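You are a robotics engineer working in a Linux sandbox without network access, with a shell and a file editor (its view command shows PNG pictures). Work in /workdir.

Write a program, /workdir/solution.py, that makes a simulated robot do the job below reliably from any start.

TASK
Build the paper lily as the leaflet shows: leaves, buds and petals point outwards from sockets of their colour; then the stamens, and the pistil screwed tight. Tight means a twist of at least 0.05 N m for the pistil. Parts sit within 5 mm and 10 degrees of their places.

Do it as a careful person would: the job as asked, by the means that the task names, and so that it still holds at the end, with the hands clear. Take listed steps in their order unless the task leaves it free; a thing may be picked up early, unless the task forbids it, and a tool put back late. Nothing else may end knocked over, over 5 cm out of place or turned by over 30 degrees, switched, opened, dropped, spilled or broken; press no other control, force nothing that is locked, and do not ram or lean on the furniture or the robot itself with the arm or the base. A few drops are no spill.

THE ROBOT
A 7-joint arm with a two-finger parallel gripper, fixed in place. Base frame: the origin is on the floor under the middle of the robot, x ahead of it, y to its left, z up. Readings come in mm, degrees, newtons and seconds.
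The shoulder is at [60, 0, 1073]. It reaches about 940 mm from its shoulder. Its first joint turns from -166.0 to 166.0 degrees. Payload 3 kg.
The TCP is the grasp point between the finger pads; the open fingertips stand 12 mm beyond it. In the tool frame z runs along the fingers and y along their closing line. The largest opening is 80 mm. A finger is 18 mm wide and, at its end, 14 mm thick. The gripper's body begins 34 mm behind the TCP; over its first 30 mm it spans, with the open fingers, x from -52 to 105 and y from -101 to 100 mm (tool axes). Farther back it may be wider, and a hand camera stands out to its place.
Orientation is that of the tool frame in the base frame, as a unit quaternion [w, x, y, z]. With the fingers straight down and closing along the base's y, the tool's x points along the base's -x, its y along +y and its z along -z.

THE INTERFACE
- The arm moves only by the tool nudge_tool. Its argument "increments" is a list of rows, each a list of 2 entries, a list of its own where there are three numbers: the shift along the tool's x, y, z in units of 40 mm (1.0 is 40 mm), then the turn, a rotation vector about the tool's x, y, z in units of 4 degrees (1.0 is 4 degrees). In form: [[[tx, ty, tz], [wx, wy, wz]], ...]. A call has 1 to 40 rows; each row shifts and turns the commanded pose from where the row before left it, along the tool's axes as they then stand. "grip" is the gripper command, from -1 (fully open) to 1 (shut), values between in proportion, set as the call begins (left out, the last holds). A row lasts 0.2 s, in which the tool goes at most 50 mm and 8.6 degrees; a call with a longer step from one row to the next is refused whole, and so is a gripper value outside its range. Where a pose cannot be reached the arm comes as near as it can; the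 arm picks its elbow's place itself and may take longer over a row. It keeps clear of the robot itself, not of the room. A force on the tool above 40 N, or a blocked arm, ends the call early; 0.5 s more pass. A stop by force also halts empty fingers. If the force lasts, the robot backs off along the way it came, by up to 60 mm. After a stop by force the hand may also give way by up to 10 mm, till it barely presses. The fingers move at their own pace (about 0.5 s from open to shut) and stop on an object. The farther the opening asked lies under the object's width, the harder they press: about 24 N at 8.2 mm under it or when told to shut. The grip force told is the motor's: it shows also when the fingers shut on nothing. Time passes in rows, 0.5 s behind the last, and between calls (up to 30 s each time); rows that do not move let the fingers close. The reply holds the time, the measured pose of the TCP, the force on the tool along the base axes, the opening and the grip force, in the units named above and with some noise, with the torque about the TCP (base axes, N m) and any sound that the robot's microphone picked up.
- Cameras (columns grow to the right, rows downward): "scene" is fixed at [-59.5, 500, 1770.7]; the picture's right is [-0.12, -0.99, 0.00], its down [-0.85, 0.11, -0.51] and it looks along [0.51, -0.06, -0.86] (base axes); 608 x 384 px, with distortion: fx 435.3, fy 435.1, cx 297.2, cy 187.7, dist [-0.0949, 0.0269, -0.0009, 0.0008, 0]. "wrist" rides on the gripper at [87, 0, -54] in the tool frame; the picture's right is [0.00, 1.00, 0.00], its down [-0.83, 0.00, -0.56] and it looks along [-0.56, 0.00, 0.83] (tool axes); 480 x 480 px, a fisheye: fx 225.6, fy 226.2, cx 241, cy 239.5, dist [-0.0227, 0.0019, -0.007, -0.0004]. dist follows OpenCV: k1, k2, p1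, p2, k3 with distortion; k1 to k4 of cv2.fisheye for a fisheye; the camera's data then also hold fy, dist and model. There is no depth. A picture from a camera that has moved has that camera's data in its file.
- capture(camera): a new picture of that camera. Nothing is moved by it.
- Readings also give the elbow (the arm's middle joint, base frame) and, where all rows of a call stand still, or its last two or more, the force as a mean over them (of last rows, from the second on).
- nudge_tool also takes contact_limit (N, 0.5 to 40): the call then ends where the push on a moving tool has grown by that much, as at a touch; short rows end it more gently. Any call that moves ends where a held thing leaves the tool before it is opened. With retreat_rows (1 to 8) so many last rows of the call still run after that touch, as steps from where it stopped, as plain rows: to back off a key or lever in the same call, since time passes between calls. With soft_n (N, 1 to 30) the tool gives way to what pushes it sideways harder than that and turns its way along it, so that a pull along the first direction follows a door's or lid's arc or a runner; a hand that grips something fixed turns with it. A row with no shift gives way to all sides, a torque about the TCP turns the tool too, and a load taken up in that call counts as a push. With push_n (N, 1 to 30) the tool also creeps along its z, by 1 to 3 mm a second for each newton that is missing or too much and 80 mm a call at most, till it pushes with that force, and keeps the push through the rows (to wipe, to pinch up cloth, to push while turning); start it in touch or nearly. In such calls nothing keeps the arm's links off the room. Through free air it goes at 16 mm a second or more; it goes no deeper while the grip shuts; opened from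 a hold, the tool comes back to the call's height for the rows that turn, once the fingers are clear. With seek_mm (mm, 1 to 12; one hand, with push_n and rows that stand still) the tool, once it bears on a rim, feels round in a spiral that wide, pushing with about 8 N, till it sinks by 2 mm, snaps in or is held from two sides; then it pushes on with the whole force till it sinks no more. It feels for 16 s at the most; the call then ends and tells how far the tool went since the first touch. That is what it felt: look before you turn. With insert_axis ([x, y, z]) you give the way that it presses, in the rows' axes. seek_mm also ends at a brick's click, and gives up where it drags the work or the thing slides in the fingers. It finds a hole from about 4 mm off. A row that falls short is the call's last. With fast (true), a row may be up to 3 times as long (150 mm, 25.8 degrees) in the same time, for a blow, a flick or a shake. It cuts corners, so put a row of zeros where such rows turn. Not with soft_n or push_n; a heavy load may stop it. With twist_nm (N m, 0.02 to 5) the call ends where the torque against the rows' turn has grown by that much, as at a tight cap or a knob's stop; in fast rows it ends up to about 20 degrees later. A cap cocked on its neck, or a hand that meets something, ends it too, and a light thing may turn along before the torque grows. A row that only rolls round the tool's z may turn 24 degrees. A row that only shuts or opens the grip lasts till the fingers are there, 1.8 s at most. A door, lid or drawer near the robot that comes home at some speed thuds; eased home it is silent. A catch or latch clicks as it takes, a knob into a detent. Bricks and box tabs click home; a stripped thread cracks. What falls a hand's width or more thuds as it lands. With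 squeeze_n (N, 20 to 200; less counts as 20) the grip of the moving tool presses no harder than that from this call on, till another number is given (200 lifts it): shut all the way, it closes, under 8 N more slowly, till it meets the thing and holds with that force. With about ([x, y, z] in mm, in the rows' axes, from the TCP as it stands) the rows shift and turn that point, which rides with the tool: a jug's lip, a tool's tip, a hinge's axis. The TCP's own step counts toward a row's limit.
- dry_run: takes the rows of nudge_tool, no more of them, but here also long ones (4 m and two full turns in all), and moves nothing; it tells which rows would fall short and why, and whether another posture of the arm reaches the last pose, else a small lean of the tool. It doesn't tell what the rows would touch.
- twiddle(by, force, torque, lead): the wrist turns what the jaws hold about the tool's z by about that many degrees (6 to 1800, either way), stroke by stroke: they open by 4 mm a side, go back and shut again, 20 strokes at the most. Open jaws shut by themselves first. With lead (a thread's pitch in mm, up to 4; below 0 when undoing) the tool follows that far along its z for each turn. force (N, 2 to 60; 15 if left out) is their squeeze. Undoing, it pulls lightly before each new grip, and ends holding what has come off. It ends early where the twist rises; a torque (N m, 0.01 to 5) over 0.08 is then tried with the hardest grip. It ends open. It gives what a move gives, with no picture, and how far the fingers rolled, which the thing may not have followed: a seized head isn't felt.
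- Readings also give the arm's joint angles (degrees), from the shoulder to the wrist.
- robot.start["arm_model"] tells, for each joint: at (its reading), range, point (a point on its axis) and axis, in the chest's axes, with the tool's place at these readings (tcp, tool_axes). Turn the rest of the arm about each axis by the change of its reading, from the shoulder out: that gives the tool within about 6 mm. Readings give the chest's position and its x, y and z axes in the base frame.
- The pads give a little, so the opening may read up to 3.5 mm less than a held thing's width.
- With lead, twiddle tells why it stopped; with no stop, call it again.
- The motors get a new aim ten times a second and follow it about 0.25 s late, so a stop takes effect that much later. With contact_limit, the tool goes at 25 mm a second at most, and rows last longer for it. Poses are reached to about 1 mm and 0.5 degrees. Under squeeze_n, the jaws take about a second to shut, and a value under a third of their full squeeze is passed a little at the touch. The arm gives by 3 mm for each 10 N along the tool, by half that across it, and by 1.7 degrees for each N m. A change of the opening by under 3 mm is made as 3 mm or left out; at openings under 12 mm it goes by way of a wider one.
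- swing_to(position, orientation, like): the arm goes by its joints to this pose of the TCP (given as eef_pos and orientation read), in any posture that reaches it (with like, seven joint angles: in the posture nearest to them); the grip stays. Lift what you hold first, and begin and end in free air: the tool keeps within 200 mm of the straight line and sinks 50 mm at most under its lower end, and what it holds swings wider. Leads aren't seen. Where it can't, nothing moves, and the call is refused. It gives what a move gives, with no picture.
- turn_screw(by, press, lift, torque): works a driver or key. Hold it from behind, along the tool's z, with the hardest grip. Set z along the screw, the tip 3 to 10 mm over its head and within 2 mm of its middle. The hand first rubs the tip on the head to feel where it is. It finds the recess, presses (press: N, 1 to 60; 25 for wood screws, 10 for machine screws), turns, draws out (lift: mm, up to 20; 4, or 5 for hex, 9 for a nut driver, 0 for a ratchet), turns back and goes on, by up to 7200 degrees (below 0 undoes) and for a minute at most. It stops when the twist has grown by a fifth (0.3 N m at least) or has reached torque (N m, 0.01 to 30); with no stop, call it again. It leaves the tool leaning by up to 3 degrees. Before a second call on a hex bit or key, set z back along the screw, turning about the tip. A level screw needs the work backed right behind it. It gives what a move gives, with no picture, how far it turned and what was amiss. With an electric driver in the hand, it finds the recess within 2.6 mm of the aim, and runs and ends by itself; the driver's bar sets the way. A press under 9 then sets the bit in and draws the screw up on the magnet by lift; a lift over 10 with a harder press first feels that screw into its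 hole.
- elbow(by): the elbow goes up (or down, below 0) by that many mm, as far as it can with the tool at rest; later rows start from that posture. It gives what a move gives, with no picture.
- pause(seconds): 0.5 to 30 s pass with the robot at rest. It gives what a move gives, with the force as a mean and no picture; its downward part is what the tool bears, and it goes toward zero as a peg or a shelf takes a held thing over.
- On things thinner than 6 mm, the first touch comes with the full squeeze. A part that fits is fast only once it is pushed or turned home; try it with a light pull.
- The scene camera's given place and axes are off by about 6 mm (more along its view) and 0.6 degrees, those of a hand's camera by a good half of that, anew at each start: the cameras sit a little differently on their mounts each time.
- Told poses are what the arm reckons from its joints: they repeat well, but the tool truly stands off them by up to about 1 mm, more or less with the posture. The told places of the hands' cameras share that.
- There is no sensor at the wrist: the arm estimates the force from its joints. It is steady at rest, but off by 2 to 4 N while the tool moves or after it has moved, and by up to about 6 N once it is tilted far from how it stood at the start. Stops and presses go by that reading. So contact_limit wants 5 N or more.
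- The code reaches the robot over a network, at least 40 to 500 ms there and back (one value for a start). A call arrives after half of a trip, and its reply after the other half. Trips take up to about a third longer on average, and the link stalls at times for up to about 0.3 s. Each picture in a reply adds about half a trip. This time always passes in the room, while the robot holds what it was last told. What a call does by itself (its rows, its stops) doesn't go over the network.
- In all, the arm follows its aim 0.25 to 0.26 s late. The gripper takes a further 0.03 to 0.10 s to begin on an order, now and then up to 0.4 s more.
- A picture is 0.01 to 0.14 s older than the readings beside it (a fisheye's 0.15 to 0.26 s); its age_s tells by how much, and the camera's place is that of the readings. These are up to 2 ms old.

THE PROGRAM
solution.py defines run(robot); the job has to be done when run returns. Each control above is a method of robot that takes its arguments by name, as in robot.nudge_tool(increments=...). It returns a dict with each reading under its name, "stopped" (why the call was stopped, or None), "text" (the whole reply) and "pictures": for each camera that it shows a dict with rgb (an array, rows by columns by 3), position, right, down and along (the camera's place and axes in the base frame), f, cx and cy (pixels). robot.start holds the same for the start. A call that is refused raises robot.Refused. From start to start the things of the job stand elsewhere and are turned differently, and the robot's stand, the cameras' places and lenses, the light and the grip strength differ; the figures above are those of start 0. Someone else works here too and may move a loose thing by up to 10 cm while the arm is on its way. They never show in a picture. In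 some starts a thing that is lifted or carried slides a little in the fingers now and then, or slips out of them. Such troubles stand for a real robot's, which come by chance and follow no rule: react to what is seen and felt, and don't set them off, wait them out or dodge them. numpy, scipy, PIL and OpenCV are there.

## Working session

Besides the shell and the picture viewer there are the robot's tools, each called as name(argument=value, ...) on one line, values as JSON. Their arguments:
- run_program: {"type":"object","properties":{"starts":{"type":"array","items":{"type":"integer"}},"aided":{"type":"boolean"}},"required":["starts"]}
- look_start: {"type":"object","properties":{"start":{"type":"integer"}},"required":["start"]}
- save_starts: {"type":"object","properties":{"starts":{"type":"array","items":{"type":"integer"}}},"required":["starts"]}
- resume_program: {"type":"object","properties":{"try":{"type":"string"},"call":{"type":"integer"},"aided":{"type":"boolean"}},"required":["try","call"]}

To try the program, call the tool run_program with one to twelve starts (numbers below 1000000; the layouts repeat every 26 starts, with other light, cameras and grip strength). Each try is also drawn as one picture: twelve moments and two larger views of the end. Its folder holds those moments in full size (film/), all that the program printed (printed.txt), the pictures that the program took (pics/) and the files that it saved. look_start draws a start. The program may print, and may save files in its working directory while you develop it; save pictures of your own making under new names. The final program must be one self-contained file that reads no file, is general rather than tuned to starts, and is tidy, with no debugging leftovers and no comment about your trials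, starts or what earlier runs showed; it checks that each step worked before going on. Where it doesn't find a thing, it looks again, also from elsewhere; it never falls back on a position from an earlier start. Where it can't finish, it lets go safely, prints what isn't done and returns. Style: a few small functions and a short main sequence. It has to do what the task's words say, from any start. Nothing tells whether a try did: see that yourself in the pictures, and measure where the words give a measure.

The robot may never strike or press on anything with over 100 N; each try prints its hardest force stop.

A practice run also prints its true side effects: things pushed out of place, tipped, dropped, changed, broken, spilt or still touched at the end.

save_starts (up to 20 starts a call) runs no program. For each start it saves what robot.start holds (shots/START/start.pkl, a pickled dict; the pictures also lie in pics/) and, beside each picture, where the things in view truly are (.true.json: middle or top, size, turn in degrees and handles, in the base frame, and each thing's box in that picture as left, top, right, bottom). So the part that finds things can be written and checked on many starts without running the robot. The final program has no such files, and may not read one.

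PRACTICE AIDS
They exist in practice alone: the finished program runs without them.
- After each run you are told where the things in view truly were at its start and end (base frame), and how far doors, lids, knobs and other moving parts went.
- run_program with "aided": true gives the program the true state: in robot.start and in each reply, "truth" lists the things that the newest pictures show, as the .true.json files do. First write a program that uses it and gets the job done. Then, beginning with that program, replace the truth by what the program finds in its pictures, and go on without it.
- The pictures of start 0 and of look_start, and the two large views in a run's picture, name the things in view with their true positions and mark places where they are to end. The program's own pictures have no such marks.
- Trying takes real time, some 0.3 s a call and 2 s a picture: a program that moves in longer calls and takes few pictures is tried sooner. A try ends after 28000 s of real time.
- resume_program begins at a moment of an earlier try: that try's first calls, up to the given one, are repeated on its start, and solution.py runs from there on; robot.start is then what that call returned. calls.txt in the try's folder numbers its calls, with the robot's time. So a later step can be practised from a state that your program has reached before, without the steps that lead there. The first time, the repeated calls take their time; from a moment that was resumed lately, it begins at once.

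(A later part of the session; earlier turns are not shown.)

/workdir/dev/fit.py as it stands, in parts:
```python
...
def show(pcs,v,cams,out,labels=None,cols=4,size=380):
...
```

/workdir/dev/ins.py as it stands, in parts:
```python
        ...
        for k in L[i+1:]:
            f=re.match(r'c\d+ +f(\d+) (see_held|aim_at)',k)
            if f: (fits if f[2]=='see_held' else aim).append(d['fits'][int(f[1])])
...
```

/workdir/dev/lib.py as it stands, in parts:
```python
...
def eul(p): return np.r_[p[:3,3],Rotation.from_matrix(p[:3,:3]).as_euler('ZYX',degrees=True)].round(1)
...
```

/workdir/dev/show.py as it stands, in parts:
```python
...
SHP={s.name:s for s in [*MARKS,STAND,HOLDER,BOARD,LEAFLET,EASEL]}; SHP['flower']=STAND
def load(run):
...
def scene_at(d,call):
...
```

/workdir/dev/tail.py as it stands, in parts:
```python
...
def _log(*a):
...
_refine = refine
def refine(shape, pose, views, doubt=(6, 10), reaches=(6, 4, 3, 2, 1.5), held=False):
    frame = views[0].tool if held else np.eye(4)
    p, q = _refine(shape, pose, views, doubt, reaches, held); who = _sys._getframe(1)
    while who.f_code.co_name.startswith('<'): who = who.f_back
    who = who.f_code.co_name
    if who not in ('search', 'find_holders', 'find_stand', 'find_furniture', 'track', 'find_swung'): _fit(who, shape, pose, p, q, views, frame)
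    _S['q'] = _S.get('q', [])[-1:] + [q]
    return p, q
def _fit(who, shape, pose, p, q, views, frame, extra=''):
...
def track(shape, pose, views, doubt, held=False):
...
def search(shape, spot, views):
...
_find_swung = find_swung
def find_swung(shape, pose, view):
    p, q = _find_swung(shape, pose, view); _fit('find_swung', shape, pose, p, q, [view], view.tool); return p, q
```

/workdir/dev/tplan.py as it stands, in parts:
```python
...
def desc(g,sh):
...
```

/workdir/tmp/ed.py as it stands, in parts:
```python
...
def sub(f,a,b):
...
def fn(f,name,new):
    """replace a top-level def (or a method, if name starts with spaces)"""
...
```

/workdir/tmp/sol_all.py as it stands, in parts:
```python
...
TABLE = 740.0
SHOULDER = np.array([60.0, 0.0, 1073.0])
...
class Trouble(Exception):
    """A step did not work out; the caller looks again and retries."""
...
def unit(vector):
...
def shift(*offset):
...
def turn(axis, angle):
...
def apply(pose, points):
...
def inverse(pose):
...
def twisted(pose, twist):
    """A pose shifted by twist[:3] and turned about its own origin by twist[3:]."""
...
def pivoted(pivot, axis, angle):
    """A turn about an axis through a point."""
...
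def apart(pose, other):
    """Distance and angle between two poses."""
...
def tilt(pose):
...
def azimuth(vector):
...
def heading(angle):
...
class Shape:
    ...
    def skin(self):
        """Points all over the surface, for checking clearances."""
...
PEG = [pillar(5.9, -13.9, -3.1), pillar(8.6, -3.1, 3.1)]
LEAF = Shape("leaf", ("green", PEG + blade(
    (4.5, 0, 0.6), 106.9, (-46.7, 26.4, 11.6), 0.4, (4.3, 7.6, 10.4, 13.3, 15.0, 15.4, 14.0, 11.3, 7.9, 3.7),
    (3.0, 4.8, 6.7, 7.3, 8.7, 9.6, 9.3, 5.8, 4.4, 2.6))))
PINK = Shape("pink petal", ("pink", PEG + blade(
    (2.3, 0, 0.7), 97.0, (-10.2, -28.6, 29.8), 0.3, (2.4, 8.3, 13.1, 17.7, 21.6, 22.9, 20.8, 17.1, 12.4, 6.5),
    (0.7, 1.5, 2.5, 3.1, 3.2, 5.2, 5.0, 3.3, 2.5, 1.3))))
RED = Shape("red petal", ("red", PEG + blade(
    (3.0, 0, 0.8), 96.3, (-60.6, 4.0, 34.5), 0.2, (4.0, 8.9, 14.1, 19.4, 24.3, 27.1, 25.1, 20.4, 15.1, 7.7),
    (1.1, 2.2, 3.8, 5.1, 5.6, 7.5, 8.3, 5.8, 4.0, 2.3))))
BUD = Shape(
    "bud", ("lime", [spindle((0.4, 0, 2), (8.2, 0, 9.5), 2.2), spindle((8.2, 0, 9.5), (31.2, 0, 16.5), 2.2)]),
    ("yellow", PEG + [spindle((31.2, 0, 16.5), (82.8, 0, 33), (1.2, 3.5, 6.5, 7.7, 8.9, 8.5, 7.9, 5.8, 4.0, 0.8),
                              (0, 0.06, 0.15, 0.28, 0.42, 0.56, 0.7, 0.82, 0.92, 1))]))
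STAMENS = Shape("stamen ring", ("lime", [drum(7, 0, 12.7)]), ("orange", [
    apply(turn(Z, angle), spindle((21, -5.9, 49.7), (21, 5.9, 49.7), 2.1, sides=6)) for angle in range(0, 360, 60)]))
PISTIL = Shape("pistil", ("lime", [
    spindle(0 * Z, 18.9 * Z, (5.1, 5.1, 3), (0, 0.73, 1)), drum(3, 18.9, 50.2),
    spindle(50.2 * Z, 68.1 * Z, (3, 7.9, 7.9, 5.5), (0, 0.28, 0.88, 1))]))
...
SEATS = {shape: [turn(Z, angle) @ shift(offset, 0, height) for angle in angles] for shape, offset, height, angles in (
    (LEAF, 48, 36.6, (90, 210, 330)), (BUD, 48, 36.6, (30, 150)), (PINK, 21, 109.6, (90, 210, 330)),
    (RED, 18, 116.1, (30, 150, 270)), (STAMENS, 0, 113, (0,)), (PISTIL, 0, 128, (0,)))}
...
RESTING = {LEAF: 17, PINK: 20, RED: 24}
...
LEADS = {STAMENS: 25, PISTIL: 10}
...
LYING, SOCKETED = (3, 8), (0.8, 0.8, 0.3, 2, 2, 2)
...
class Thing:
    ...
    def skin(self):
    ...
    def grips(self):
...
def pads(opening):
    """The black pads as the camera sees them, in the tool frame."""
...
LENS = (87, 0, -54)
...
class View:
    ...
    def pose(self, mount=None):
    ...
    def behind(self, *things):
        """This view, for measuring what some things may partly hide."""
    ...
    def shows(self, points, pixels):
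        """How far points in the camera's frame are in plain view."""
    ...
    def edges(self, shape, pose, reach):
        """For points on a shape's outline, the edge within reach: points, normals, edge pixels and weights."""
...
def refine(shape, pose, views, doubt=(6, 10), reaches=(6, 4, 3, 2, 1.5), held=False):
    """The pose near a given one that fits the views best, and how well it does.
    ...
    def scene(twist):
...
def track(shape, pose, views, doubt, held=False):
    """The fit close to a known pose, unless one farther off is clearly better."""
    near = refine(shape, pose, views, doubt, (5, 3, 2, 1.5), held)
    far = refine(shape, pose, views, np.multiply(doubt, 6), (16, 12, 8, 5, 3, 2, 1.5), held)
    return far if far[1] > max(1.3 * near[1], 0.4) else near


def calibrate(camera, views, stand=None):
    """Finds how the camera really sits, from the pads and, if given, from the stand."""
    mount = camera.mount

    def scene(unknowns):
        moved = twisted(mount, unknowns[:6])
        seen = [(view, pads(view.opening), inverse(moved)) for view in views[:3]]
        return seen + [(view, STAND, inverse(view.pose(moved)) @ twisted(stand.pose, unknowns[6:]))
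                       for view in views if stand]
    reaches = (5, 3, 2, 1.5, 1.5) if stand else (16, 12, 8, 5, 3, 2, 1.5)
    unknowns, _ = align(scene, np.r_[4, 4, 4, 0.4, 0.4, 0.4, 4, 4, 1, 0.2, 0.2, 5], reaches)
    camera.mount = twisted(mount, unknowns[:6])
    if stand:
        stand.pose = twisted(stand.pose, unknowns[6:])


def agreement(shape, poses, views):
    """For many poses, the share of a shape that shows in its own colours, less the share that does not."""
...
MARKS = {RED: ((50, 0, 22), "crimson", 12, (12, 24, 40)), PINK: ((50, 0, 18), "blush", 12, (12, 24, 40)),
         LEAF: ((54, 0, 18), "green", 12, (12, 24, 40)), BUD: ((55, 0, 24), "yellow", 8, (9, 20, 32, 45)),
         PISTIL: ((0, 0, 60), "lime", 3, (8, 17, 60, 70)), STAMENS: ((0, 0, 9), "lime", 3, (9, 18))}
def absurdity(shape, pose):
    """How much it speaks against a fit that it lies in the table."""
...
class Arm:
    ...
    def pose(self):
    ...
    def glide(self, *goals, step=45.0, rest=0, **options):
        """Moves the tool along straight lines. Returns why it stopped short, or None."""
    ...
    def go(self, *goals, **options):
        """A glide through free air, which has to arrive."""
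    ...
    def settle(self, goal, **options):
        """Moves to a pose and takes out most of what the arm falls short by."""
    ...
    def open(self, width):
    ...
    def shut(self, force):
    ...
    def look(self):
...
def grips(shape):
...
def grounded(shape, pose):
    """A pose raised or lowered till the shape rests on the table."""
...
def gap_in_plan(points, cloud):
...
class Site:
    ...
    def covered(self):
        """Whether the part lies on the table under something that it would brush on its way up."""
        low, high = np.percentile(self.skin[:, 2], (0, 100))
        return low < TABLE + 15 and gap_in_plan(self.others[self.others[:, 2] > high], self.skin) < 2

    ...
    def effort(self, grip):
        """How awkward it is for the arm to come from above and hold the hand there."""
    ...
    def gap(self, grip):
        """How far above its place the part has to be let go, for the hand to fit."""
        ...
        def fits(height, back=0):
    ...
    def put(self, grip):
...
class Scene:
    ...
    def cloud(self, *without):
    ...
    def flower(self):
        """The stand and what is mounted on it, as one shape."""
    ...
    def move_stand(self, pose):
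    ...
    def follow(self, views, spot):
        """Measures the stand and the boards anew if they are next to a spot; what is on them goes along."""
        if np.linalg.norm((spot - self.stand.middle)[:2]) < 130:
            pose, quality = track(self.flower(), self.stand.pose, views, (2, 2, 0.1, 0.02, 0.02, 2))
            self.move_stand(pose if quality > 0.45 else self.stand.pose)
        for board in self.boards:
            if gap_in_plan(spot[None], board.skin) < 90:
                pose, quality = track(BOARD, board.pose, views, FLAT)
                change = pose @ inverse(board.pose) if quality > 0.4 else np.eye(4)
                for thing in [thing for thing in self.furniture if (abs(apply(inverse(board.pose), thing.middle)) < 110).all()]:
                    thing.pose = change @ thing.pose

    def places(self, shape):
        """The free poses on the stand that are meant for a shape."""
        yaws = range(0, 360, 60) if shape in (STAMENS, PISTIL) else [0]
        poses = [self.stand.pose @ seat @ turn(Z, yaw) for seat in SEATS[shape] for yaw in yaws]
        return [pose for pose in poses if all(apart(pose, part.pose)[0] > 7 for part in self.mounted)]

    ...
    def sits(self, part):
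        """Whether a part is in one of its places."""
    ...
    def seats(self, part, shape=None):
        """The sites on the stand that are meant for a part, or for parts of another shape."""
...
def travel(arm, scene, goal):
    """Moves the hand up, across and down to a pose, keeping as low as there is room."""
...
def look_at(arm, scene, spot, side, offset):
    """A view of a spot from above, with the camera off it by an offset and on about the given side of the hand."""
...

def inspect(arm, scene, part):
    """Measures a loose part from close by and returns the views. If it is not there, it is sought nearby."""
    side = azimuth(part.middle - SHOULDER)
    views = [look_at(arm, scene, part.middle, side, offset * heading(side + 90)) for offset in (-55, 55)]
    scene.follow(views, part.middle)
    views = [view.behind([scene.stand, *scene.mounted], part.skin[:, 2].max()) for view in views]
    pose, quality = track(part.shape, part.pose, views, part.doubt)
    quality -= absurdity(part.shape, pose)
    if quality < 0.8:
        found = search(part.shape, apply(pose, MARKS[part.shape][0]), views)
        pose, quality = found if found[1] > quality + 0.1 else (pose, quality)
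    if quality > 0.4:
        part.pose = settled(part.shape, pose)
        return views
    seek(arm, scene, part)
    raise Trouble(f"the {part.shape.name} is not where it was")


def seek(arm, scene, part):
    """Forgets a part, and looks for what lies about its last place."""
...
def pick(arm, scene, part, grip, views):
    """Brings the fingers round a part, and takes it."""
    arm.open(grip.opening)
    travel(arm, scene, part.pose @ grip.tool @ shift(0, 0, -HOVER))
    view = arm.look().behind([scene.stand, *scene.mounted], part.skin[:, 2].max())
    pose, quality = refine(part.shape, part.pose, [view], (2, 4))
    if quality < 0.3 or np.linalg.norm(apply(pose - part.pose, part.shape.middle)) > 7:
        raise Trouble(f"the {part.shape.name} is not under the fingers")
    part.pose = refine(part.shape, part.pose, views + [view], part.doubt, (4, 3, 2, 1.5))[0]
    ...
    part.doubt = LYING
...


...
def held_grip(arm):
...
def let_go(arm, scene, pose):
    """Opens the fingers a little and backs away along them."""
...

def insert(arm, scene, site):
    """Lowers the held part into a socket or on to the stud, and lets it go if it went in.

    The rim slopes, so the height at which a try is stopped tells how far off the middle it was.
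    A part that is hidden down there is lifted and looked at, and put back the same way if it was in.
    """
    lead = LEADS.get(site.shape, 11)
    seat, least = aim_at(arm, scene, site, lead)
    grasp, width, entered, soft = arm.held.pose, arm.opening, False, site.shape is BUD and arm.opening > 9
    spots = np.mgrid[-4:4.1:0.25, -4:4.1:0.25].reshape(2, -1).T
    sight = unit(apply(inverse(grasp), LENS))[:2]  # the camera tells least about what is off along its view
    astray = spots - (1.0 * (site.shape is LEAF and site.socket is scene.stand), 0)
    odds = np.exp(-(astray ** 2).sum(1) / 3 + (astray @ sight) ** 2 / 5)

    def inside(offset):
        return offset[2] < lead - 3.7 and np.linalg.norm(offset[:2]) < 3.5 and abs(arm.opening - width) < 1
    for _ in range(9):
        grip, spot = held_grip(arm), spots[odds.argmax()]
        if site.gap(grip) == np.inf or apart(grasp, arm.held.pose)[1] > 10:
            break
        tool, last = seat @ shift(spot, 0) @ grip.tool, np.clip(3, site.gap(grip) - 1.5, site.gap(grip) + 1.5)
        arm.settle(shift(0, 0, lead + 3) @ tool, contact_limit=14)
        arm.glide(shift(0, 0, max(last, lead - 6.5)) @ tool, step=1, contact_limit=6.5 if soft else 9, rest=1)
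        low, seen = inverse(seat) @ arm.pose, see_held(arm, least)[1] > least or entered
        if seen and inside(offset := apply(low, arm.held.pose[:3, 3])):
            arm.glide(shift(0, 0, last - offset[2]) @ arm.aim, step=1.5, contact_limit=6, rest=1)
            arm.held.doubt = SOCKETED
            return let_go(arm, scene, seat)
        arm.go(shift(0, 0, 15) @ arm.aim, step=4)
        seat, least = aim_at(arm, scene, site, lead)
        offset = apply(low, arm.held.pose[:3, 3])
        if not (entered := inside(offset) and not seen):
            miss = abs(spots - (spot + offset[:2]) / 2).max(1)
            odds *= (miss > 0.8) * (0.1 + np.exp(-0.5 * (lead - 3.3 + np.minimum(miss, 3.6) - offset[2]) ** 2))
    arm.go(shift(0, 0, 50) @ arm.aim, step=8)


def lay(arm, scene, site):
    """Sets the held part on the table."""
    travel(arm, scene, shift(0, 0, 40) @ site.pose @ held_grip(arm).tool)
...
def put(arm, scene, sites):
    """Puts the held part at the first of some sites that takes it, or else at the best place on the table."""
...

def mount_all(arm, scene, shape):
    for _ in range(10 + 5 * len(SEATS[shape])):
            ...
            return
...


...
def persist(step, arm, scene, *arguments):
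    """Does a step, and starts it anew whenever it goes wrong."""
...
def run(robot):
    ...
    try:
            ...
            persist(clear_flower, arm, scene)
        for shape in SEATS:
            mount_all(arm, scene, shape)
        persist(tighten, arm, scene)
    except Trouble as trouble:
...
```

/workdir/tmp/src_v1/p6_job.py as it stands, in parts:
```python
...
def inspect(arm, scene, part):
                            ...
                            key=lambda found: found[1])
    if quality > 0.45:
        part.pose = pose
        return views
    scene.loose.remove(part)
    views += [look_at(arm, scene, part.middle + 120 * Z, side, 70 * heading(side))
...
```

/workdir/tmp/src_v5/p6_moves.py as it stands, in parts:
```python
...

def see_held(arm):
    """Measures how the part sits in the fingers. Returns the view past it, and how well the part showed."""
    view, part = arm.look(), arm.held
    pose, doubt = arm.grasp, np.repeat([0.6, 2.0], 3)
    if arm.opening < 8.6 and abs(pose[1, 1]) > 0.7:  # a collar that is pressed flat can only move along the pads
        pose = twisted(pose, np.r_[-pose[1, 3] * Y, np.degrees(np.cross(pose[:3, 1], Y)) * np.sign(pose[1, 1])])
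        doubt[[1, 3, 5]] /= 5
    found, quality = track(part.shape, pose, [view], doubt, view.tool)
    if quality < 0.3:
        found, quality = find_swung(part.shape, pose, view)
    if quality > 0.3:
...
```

View /workdir/tmp/a.png

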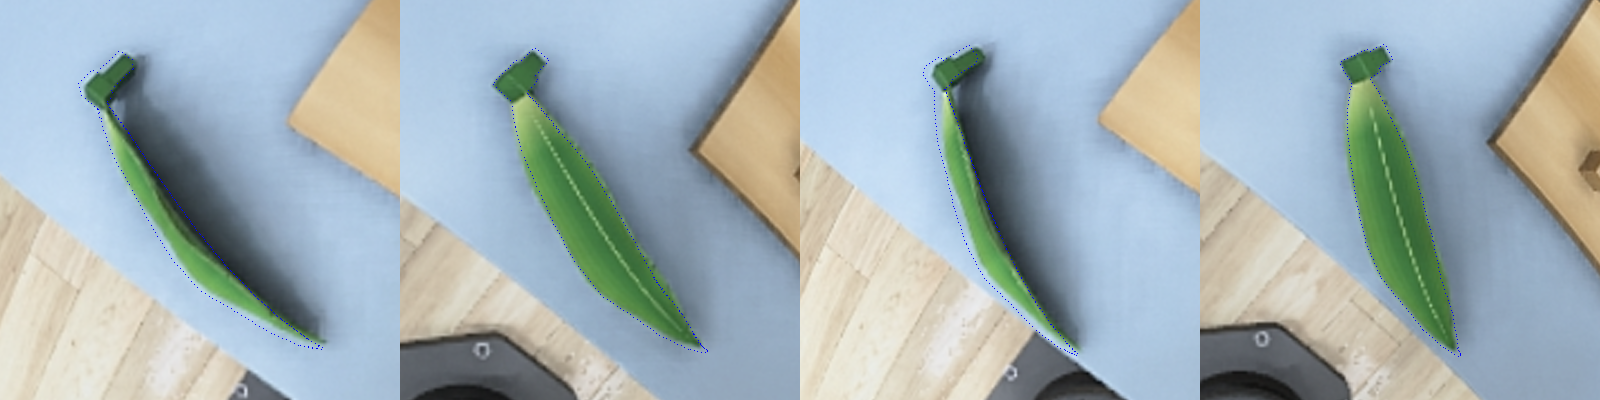

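```bash
cd /workdir; cat > tmp/t22.py <<'EOF'
import sys; sys.path.insert(0,'dev')
from show import *
d,view=load('041_start81'); ims=[]
for f in (357,363):
    name,p0,p,vs,q,who=d['fits'][f]; V=[view(i) for i in vs]
    ray=unit(p[:3,3]-V[1].pose()[:3,3])
    for s in range(0,16,2):
        a,qa=refine(LEAF,shift(s*ray)@p,V,(3,6),(3,2,1.5))
        print(f,s,'%.2f'%qa,eul(a),'low %.1f'%(apply(a,LEAF.corners)[:,2].min()-TABLE),'%.3f'%agreement(LEAF,a[None],V)[0])
EOF
./py tmp/t22.py
```

```text
357 0 0.57 [ 83.1 525.3 758.1 -49.1   8.6  62. ] low 7.3 0.386
357 2 0.55 [ 83.  525.9 757.3 -49.3   8.   61.9] low 7.1 0.390
357 4 0.46 [ 83.5 525.8 754.4 -49.6   6.3  61.5] low 4.9 0.420
357 6 0.47 [ 84.1 525.4 752.8 -49.6   5.3  61.7] low 3.4 0.421
357 8 0.58 [ 85.1 522.8 752.3 -48.9   8.5  60.7] low 2.2 0.500
357 10 0.55 [ 84.8 523.8 749.9 -49.4   7.1  59.7] low 0.0 0.485
357 12 0.51 [ 84.8 524.7 747.2 -49.8   5.5  58.4] low -2.9 0.467
357 14 0.45 [ 84.2 526.9 744.9 -50.3   4.4  58. ] low -5.2 0.403
363 0 0.58 [ 92.2 523.3 754.6 -63.    8.   61.4] low 4.6 0.498
363 2 0.51 [ 92.7 523.9 752.7 -63.5   7.   61.1] low 3.1 0.515
363 4 0.60 [ 93.  524.1 751.2 -63.4   8.8  59.7] low 1.1 0.558
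363 6 0.65 [ 93.2 524.2 750.2 -63.6   8.5  58.9] low 0.2 0.549
363 8 0.67 [ 93.3 524.3 750.  -63.7   8.5  58.6] low -0.1 0.545
363 10 0.67 [ 93.4 524.3 749.5 -63.8   8.5  58.1] low -0.7 0.538
363 12 0.63 [ 93.7 524.7 748.4 -64.1   8.1  57.4] low -1.9 0.526
363 14 0.55 [ 94.4 525.5 745.5 -64.8   6.5  56.5] low -4.9 0.491
```

```bash
cd /workdir; cat > tmp/e.py <<'EOF'
from ed import *
sub('p4_plan','''        """Whether the part lies on the table under something that it would brush on its way up."""
        low, high = np.percentile(self.skin[:, 2], (0, 100))
        return low < TABLE + 15 and gap_in_plan(self.others[self.others[:, 2] > high], self.skin) < 2''',
'''        """Whether the part lies on the table under something that it would brush on its way up."""
        low, high = np.percentile(self.skin[:, 2], (0, 100))
        return low < TABLE + 15 and gap_in_plan(self.others[self.others[:, 2] > max(high, TABLE + 24)], self.skin) < 2''')
fn('p6_moves','settled','''
def settled(scene, part, pose, views):
    """A fitted pose, corrected by what the part rests on. A lying pistil's is unrolled, as its flats do not show."""
    shape, corners = part.shape, apply(pose, part.shape.corners)
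    if corners[:, 2].min() > TABLE + 2 and gap_in_plan(corners, scene.cloud(part)) > 4:
        pose = refine(shape, grounded(shape, pose), views, (3, 3, 0.3, 3, 3, 3), (4, 3, 2, 1.5))[0]
    if shape is PISTIL and tilt(pose) > 30:
        return pose @ turn(Z, azimuth(pose[2]) + 90)
    height = apply(pose, PEG[0])[:, 2].min() - TABLE
    if shape in RESTING and height < 15 and tilt(pose) < 90:  # the peg's end is on the table or on a board
        return shift(0, 0, round(height, -1) - height) @ pose
    return pose


def find_again(scene, part, views):
    """The pose of a part about its last place, and how well it fits."""
    pose, quality = track(part.shape, part.pose, views, part.doubt)
    quality -= absurdity(part.shape, pose)
    if quality > 0.8 or quality > 0.4 and scene.sits(Thing(part.shape, pose)):
        return pose, 1
    found = search(part.shape, apply(pose, MARKS[part.shape][0]), views)
    return found if found[1] > quality + 0.1 else (pose, quality)
''')
fn('p6_moves','inspect','''
def inspect(arm, scene, part):
    """Measures a loose part from close by and returns the views. If it is not there, it is sought nearby."""
    side, views = azimuth(part.middle - SHOULDER), []
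    for offset in (55 * heading(side + 90), 100 * heading(side + 30)):
        pair = [look_at(arm, scene, part.middle, side, sign * offset) for sign in (-1, 1)]
        scene.follow(pair, part.middle)
        views += [view.behind(scene.stand, *scene.mounted) for view in pair]
        pose, quality = find_again(scene, part, views)
        if quality > 0.65:
            break
    if quality > 0.4:
        part.pose = settled(scene, part, pose, views)
        return views
    seek(arm, scene, part)
    raise Trouble(f"the {part.shape.name} is not where it was")
''')
fn('p6_moves','find_swung','''
def find_swung(shape, pose, view):
    """The likeliest pose of a held part that has swung or slid far between the pads."""
    starts = [shift(slide * Z) @ pivoted(7 * Z, Y, angle) @ pose for angle, slide in product(range(-88, 89, 8), (0, 4))]
    poses, qualities = zip(*(refine(shape, start, [view], (3, 0.6, 3, 2, 5, 2), WIDE, held=True) for start in starts))
    return poses[np.argmax(qualities + agreement(shape, view.tool @ poses, [view]))]


def fit_held(arm, view, fit):
    """The held part's pose in the tool frame, and how well it fits a view."""
    pose, doubt = arm.grasp, np.repeat([0.6, 2.0], 3)
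    if arm.opening < 8.6 and abs(pose[1, 1]) > 0.7:  # a collar that is pressed flat can only move along the pads
        pose = twisted(pose, np.r_[-pose[1, 3] * Y, np.degrees(np.cross(pose[:3, 1], Y)) * np.sign(pose[1, 1])])
        doubt[[1, 3, 5]] /= 5
    return fit(arm.held.shape, pose, [view], doubt, held=True)
''')
fn('p6_moves','see_held','''
def see_held(arm):
    """Measures how the part sits in the fingers, out in the open. Returns the view past it, and how well it shows."""
    view, part = arm.look(), arm.held
    pose, quality = fit_held(arm, view, track)
    part.pose = pose if quality > 0.3 else find_swung(part.shape, arm.grasp, view)
    if (apart(arm.grasp, part.pose) > (1.5, 4)).any():
        arm.grasp = part.pose
    return view.behind(Thing(part.shape, view.tool @ part.pose)), quality
''')
sub('p6_moves','arm.look().behind([scene.stand, *scene.mounted], part.skin[:, 2].max())','arm.look().behind(scene.stand, *scene.mounted)')
fn('p6_moves','aim_at','''
def locate_seat(arm, scene, site, view, height):
    """Measures a socket in a view from above and in a second one, with the held part at a height over it."""
    base, pose = site.socket, site.socket.pose
    if base is scene.stand:
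        pose, quality = track(scene.flower(), pose, [view], (1, 1, 0.2, 0.02, 0.02, 1))
        if quality < 0.3:
            raise Trouble("the stand is not where it was")
    arm.settle(shift(0, 0, height) @ pose @ site.seat @ held_grip(arm).tool)
    close = arm.look().behind(Thing(site.shape, arm.pose @ arm.held.pose))
    views = [view.behind(*scene.mounted), close.behind(*scene.mounted)]
    pose = refine(base.shape, pose, views, (1, 1, 0.4, 0.02, 0.02, 0.7), (4, 3, 2, 1.5))[0]
    if base is scene.stand:
        scene.move_stand(shift(0, 0, base.pose[2, 3] - pose[2, 3]) @ pose)
    return pose @ site.seat


def hover(arm, scene, site, height):
    """Holds the part at a height over its socket and measures it. Returns the view, and how well the part shows."""
    travel(arm, scene, shift(0, 0, height) @ site.socket.pose @ site.seat @ held_grip(arm).tool)
    view, quality = see_held(arm)
    if quality < 0.3:
        raise Trouble(f"the {site.shape.name} sits badly in the fingers")
    return view, quality
''')
fn('p6_moves','insert','''
def insert(arm, scene, site):
    """Lowers the held part into a socket or on to the stud, and lets it go if it went in.

    The rim slopes, so the height at which a try is stopped tells how far off the middle it was.
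    A part that is hidden down there is lifted and looked at, and put back the same way if it was in.
    """
    lead, grasp, width, entered = LEADS.get(site.shape, 11), arm.held.pose, arm.opening, False
    limit = 6.5 if site.shape is BUD and width > 9 else 9
    spots = np.mgrid[-4:4.1:0.25, -4:4.1:0.25].reshape(2, -1).T
    sight = unit(apply(inverse(grasp), LENS))[:2]  # the camera tells least about what is off along its view
    astray = spots - (1.0 * (site.shape is LEAF and site.socket is scene.stand), 0)
    odds = np.exp(-(astray ** 2).sum(1) / 3 + (astray @ sight) ** 2 / 5)

    def inside(offset):
        return offset[2] < lead - 3.7 and np.linalg.norm(offset[:2]) < 3.5 and abs(arm.opening - width) < 1
    view, shown = hover(arm, scene, site, lead + 60)
    for _ in range(9):
        grip, spot = held_grip(arm), spots[odds.argmax()]
        if site.gap(grip) == np.inf or apart(grasp, arm.held.pose)[1] > 10:
            return
        seat = locate_seat(arm, scene, site, view, lead + 12)
        tool, last = seat @ shift(spot, 0) @ grip.tool, np.clip(3, site.gap(grip) - 1.5, site.gap(grip) + 1.5)
        arm.settle(shift(0, 0, lead + 3) @ tool, contact_limit=14)
        arm.glide(shift(0, 0, max(last, lead - 6.5)) @ tool, step=1, contact_limit=limit, rest=1)
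        low = inverse(seat) @ arm.pose
        pose, quality = fit_held(arm, arm.look().behind(scene.stand, *scene.mounted), refine)
        seen = quality > max(0.7 * shown, 0.3)
        if (seen or entered) and inside(offset := apply(low, (pose if seen else arm.held.pose)[:3, 3])):
            arm.glide(shift(0, 0, last - offset[2]) @ arm.aim, step=1.5, contact_limit=6, rest=1)
            arm.held.doubt = SOCKETED
            return let_go(arm, scene, seat)
        arm.go(shift(0, 0, 15) @ arm.aim, step=4)
        view, shown = hover(arm, scene, site, lead + 60)
        offset = apply(low, arm.held.pose[:3, 3])
        if not (entered := inside(offset)):
            miss = abs(spots - (spot + offset[:2]) / 2).max(1)
            odds *= (miss > 0.8) * (0.1 + np.exp(-0.5 * (lead - 3.3 + np.minimum(miss, 3.6) - offset[2]) ** 2))
''')
sub('p2_vision','''def refine(shape, pose, views, doubt=(6, 10), reaches=(6, 4, 3, 2, 1.5), held=False):''','''WIDE = (16, 12, 8, 5, 3, 2, 1.5)  # reaches, in pixels, for an outline that may be far off


def refine(shape, pose, views, doubt=(6, 10), reaches=(6, 4, 3, 2, 1.5), held=False):''')
sub('p2_vision','np.multiply(doubt, 6), (16, 12, 8, 5, 3, 2, 1.5), held)','np.multiply(doubt, 6), WIDE, held)')
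sub('p2_vision','if stand else (16, 12, 8, 5, 3, 2, 1.5)','if stand else WIDE')
sub('dev/tail.py',"p, q = _find_swung(shape, pose, view); _fit('find_swung', shape, pose, p, q, [view], view.tool); return p, q","p = _find_swung(shape, pose, view); _fit('find_swung', shape, pose, p, 0, [view], view.tool); return p")
EOF
cd tmp && python3 e.py; cd ..; cat dev/ins.py | head -30
cat > tmp/t23.py <<'EOF'
# quality of mounted parts (and of empty seats) in the views of an inspection on the flower
import sys; sys.path.insert(0,'dev')
from show import *
from multiprocessing import Pool
def one(run):
    d,view=load(run); out=[]
    for k,(name,p0,p,vs,q,who) in enumerate(d['fits']):
        if who!='inspect': continue
        S=scene_at(d,d['views'][vs[0]]['call']+9); sh=SHP[name]
        if np.linalg.norm((p[:3,3]-S.stand.pose[:3,3])[:2])>55: continue
        V=[view(i) for i in vs]; me=Thing(sh,p); M=[m for m in S.mounted if apart(m.pose,p)[0]>3]+[me]
        ghosts=[Thing(s,x) for s in (LEAF,BUD,PINK,RED) for x in S.places(s) if all(apart(x,m.pose)[0]>3 for m in M)]
        for t in M[:-1]+ghosts[:2]:
            W=[v.behind(S.stand,*[m for m in M if m is not t]) for v in V]
            f,qq=refine(t.shape,t.pose,W,SOCKETED)
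            n=sum(len(w.edges(t.shape,inverse(w.pose())@f,2)[0]) for w in W)
            out.append((run,k,t.shape.name,t in M,len(M),qq,n,agreement(t.shape,f[None],W)[0]))
    return out
runs=[os.path.basename(r) for r in sorted(glob.glob('runs/041_*'))]
R=sum(Pool(2).map(one,runs),[])
for name in sorted({r[2] for r in R}):
    for there in (True,False):
        A=np.array([r[5:] for r in R if r[2]==name and r[3]==there])
        if len(A): print(name,there,len(A),'q',np.percentile(A[:,0],(0,2,10,50,90,100)),'n',np.percentile(A[:,1],(0,10,50)),'a',np.percentile(A[:,2],(0,2,50,100)))
for r in R:
    if r[3] and r[5]<.3 or not r[3] and r[5]>.25: print(*r[:5],np.array(r[5:]))
EOF
OMP_NUM_THREADS=1 ./py tmp/t23.py | head -60
```

```text
# one line per insertion
from show import *
from tplan import desc
import re
for run in sys.argv[2:]:
    d,view=load(run); L=open(f'/workdir/runs/{run}/log.txt').read().split('\n')
    for i,l in enumerate(L):
        m=re.match(r'c(\d+) +insert [a-z]*\((.*)\) gap (.*)',l)
        if not m: continue
        v=[float(x) for x in m[2].split()]; seat=ypr(v[:3],*v[3:]); fits=[]; end=''; aim=[]
        for k in L[i+1:]:
            f=re.match(r'c\d+ +f(\d+) (see_held|aim_at)',k)
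            if f: (fits if f[2]=='see_held' else aim).append(d['fits'][int(f[1])])
            if 'let_go' in k or 'TROUBLE' in k: end=' '.join(k.split()[1:6]).replace('let_go off','ok'); break
        if not fits: continue
        name=fits[0][0]
        if not re.match(sys.argv[1],name): continue
        good=[f for f in fits[:2] if f[4]>.3] or fits; held=inverse(d['views'][good[-1][3][0]]['tool'])@good[-1][2]
        zs=[]
        if len(aim)>1:
            st=scene_at(d,int(m[1])).stand.pose; seat=aim[1][2]@inverse(st)@seat
        for f in fits[2:]:
            t=d['views'][f[3][0]]['tool']
            if f[4]>.3: held=inverse(t)@f[2]
            zs.append('(%.1f %.1f %.1f)'%tuple((inverse(seat)@t@held)[:3,3]))
        g=inverse(held); e=Rotation.from_matrix((g@turn(X,180))[:3,:3]).as_euler('XYZ',degrees=True)
        print(run[9:],'c'+m[1],name[:4],'r%.0f l%.1f%s'%(e[0],e[1],'i' if abs(e[2])>90 else 'o'),'q',*['%.0f'%(100*f[4]) for f in fits[:2]+aim],*zs[:4],len(zs),end[:2])
bud True 160 q [0.   0.   0.08 0.89 0.96 0.99] n [ 0.   3.  75.5] a [0.   0.   0.17 0.55]
bud False 50 q [0.   0.   0.01 0.07 0.14 0.35] n [  0.   51.8 195.5] a [-0.38 -0.38 -0.28  0.02]
leaf True 325 q [0.   0.   0.6  0.93 0.98 1.  ] n [ 0. 19. 81.] a [-0.    0.    0.26  0.88]
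leaf False 24 q [0.02 0.02 0.03 0.06 0.1  0.28] n [ 33.   69.5 167.5] a [-0.52 -0.52 -0.34  0.  ]
pink petal True 177 q [0.05 0.08 0.63 0.81 0.88 0.92] n [ 15.  206.4 261. ] a [-0.45 -0.29  0.68  0.8 ]
pink petal False 49 q [0.   0.04 0.06 0.11 0.15 0.18] n [  0.  162.6 270. ] a [-0.53 -0.52 -0.35  0.02]
pistil True 5 q [0.59 0.6  0.61 0.64 0.74 0.79] n [72. 72. 84.] a [0.08 0.08 0.09 0.09]
red petal True 99 q [0.22 0.28 0.63 0.75 0.82 0.84] n [102.  243.8 275. ] a [0.16 0.26 0.6  0.67]
red petal False 52 q [0.05 0.05 0.06 0.09 0.16 0.55] n [ 56.  193.6 313.5] a [-0.57 -0.56 -0.43  0.58]
stamen ring True 19 q [0.64 0.69 0.8  0.85 0.89 0.9 ] n [246. 253. 262.] a [0.24 0.25 0.27 0.35]
041_start53 393 bud False 2 [  0.26 133.     0.01]
041_start53 884 leaf True 8 [0. 0. 0.]
041_start53 884 red petal False 8 [ 0.28 56.   -0.02]
041_start53 1216 leaf True 9 [0.13 4.   0.  ]
041_start53 1342 leaf True 11 [0.07 2.   0.  ]
041_start53 1362 bud True 12 [0.24 8.   0.01]
041_start53 1362 bud True 12 [0.2  8.   0.04]
041_start53 1362 red petal True 12 [  0.26 309.     0.54]
041_start53 1374 bud True 13 [0.09 4.   0.01]
041_start53 1374 bud True 13 [0.17 6.   0.02]
041_start53 1382 leaf True 13 [0. 0. 0.]
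041_start53 1382 leaf True 13 [0.23 7.   0.02]
041_start53 1396 bud True 13 [0.19 7.   0.  ]
041_start53 1396 bud True 13 [0.1  8.   0.01]
041_start53 1396 red petal True 13 [  0.22 265.     0.54]
041_start53 1399 bud True 13 [0.13 7.   0.01]
041_start53 1399 bud True 13 [0.14 6.   0.02]
041_start53 1399 red petal True 13 [  0.29 273.     0.54]
041_start79 1314 leaf True 8 [0. 0. 0.]
041_start79 1314 red petal False 8 [ 0.27 57.   -0.03]
041_start79 1436 leaf True 9 [0.13 4.   0.  ]
041_start79 1614 leaf True 11 [0.13 5.   0.  ]
041_start79 1626 bud True 12 [ 0.15 12.    0.03]
041_start79 1626 bud True 12 [0.19 6.   0.02]
041_start79 1638 bud True 13 [0.14 5.   0.02]
041_start79 1638 bud True 13 [0.09 7.   0.01]
041_start79 1649 bud True 14 [0.1  4.   0.03]
041_start79 1649 bud True 14 [0.1  3.   0.01]
041_start79 1652 bud True 14 [0.14 6.   0.02]
041_start79 1652 bud True 14 [0.07 3.   0.01]
041_start80 1103 leaf True 4 [0.13 4.   0.  ]
041_start80 1103 bud False 4 [ 0.35 42.    0.02]
041_start80 1429 leaf True 9 [0.17 5.   0.01]
041_start80 1647 bud True 12 [ 0.21 10.    0.04]
041_start80 1647 bud True 12 [0. 1. 0.]
041_start80 1658 bud True 14 [0.23 6.   0.02]
041_start80 1658 bud True 14 [0.22 7.   0.01]
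041_start80 1661 bud True 13 [0.09 6.   0.02]
041_start80 1661 bud True 13 [0.17 5.   0.01]
041_start82 2472 leaf True 10 [0.   0.   0.01]
041_start82 2498 leaf True 11 [0.   0.   0.01]
041_start82 2511 bud True 12 [0. 0. 0.]
041_start82 2511 bud True 12 [0. 0. 0.]
041_start82 2524 bud True 14 [0. 0. 0.]
041_start82 2524 bud True 14 [0. 0. 0.]
041_start82 2527 bud True 14 [0. 0. 0.]
041_start82 2527 bud True 14 [0. 0. 0.]
041_start83 593 leaf True 3 [0. 0. 0.]
041_start83 593 leaf True 3 [0. 0. 0.]
041_start83 1569 pink petal True 9 [  0.09 317.    -0.25]
```

```bash
cd /workdir; cat > tmp/t24.py <<'EOF'
import sys; sys.path.insert(0,'dev')
from show import *
from tplan import desc
d,view=load('041_start83'); S=scene_at(d,1400); S.loose=[]
order=list(SEATS)
for upto in (BUD,PINK,RED,STAMENS,PISTIL):
  for sh in order[:min(order.index(upto)+1,4)]:
    res=[]
    for k in range(len(SEATS[sh])):
        S.mounted=[Thing(s,S.stand.pose@x) for s in order[:order.index(upto)+1] for j,x in enumerate(SEATS[s]) if not(s is sh and j==k)]
        site=S.seats(Thing(sh,np.eye(4)))[0]
        ok=[g for g in grips(sh) if site.put(g)<99 and site.effort(g)<99]
        res.append((len(ok),[desc(g,sh) for g in ok[:2]]))
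    print(upto.name,'|',sh.name,res)
EOF
./py tmp/t24.py
```

```text
bud | leaf [(12, ['r0l12i', 'r0l18i']), (44, ['r0l12i', 'r0l18i']), (44, ['r0l12i', 'r0l18i'])]
bud | bud [(92, ['r0l30i', 'r0l36i']), (50, ['r0l36i', 'r0l42i'])]
pink petal | leaf [(0, []), (0, []), (0, [])]
pink petal | bud [(43, ['r0l66i', 'r-0l66o']), (13, ['r30l45i', 'r20l30i'])]
pink petal | pink petal [(24, ['r-0l0o', 'r0l0i']), (23, ['r-0l0o', 'r0l0i']), (24, ['r-0l0o', 'r0l0i'])]
red petal | leaf [(0, []), (0, []), (0, [])]
red petal | bud [(0, []), (0, [])]
red petal | pink petal [(0, []), (0, []), (0, [])]
red petal | red petal [(28, ['r-0l0o', 'r0l0i']), (30, ['r-0l0o', 'r0l0i']), (28, ['r-0l0o', 'r0l0i'])]
stamen ring | leaf [(0, []), (0, []), (0, [])]
stamen ring | bud [(0, []), (0, [])]
stamen ring | pink petal [(0, []), (0, []), (0, [])]
stamen ring | red petal [(0, []), (0, []), (0, [])]
pistil | leaf [(0, []), (0, []), (0, [])]
pistil | bud [(0, []), (0, [])]
pistil | pink petal [(0, []), (0, []), (0, [])]
pistil | red petal [(0, []), (0, []), (0, [])]
```

```bash
cd /workdir; cat > tmp/e.py <<'EOF'
from ed import *
sub('p6_moves','''    if quality > 0.8 or quality > 0.4 and scene.sits(Thing(part.shape, pose)):
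        return pose, 1
    found = search(part.shape, apply(pose, MARKS[part.shape][0]), views)
    return found if found[1] > quality + 0.1 else (pose, quality)''','''    if quality > 0.75:
        return pose, quality
    found = search(part.shape, apply(pose, MARKS[part.shape][0]), views)
    margin = 0.3 if quality > 0.3 and scene.sits(Thing(part.shape, pose)) else 0.1
    return found if found[1] > quality + margin else (pose, quality)''')
sub('p5_scene','''            self.move_stand(pose if quality > 0.45 else self.stand.pose)
''','''            if quality > 0.45:
                self.move_stand(pose)
                self.review(views)
''')
sub('p5_scene','''    def places(self''','''    def review(self, views):
        """Counts mounted parts as loose again whose colour is missing where they should show."""
        for part in list(self.mounted):
            cover = [thing for thing in (self.stand, *self.mounted) if thing is not part]
            if agreement(part.shape, part.pose[None], [view.behind(*cover) for view in views])[0] < -0.12:
                self.mounted.remove(part)
                self.loose.append(part)

    def places(self''')
fn('p7_job','mount_all','''
def build(arm, scene):
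    """Mounts the parts in the leaflet's order."""
    for _ in range(70):
        shape = next(filter(scene.missing, SEATS), None)
        if shape is None:
            return
        persist(advance, arm, scene, shape)
    raise Trouble(f"the {shape.name} does not get to its seat")
''')
sub('p7_job','''        for shape in SEATS:
            mount_all(arm, scene, shape)
''','''        build(arm, scene)
''')
EOF
cd tmp && python3 e.py; cd ..; cat > tmp/t25.py <<'EOF'
import sys; sys.path.insert(0,'dev')
from show import *
for run,f in (('041_start84',1049),('041_start84',1060),('041_start84',1117),('041_start81',357),('041_start81',363),('041_start83',1569)):
    d,view=load(run); name,p0,p,vs,q,who=d['fits'][f]; S=scene_at(d,d['views'][vs[0]]['call']); V=[view(i) for i in vs]
    part=min(S.loose,key=lambda t:apart(t.pose,p0)[0]); part.doubt=SOCKETED if part.shape is not LEAF else LYING
    t=time.time(); n=len(S.mounted); S.follow(V,part.middle); t=time.time()-t
    V=[v.behind(S.stand,*S.mounted) for v in V]; a,qa=find_again(S,part,V)
    print(run,f,name,'%.2f'%qa,eul(a),eul(settled(S,part,a,V)),n,len(S.mounted),'%.2fs'%t)
EOF
./py tmp/t25.py; ./mk
```

```text
041_start84 1049 pistil 0.49 [497.2 340.5 868.6  92.4   0.8  -0.2] [497.2 340.5 868.6  92.4   0.8  -0.2] 12 12 1.03s
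041_start84 1060 pistil 0.72 [ 479.9  360.5  864.1 -121.9   23.7  -41.6] [ 479.9  360.5  864.1 -146.3    0.   -46.8] 12 12 0.59s
041_start84 1117 pistil 0.63 [483.8 360.3 832.4  22.8  -0.2  20.6] [483.8 360.3 832.4  22.8  -0.2  20.6] 12 12 0.57s
041_start81 357 leaf 0.52 [ 83.1 526.4 756.8 -49.5   7.5  62.1] [ 85.  523.2 749.6 -49.4   4.3  60.4] 2 2 0.05s
041_start81 363 leaf 0.57 [ 92.2 523.3 754.6 -63.    8.   61.5] [ 93.2 524.5 749.7 -64.    5.6  60. ] 2 2 0.05s
041_start83 1569 red petal 0.69 [557.5 299.7 855.9  35.7   2.4   0.2] [557.5 299.7 855.9  35.7   2.4   0.2] 8 7 0.40s
1965 solution.py
```

```bash
cd /workdir; cat > tmp/drop.py <<'EOF'


_hover = hover
_D = {}
def hover(arm, scene, site, height):
    if not _D:
        r = np.random.default_rng(int(abs(scene.stand.pose[0, 3]) * 1000))
        _D['todo'] = [int(r.integers(0, 5)), int(r.integers(5, 8)), int(r.integers(8, 11)), int(r.integers(11, 13))]; _D['r'] = r
        _log('DROPS', _D['todo'])
    if site.socket is scene.stand and len(scene.mounted) in _D['todo']:
        _D['todo'].remove(len(scene.mounted))
        travel(arm, scene, shift(*_D['r'].uniform(-15, 15, 2), height) @ site.socket.pose @ site.seat @ held_grip(arm).tool)
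        _log('DROP', site.shape.name)
        arm.open(arm.opening + 8); arm.shut(20)
    return _hover(arm, scene, site, height)
_locate = locate_stand
def locate_stand(arm, scene):
    v = _locate(arm, scene)
    t = arm.robot.capture(camera='wrist').get('truth') or []
    known = [p.middle for p in scene.mounted]
    _log('TRUTH', [(x['name'], [round(c) for c in x['centre']]) for x in t if np.hypot(*(np.array(x['centre']) - scene.stand.middle)[:2]) < 170 and x['name'] not in ('flower stand',) and all(np.linalg.norm(x['centre'] - k) > 17 for k in known)])
    return v
EOF
./mk tmp/drop.py
```

```text
1987 solution.py
```

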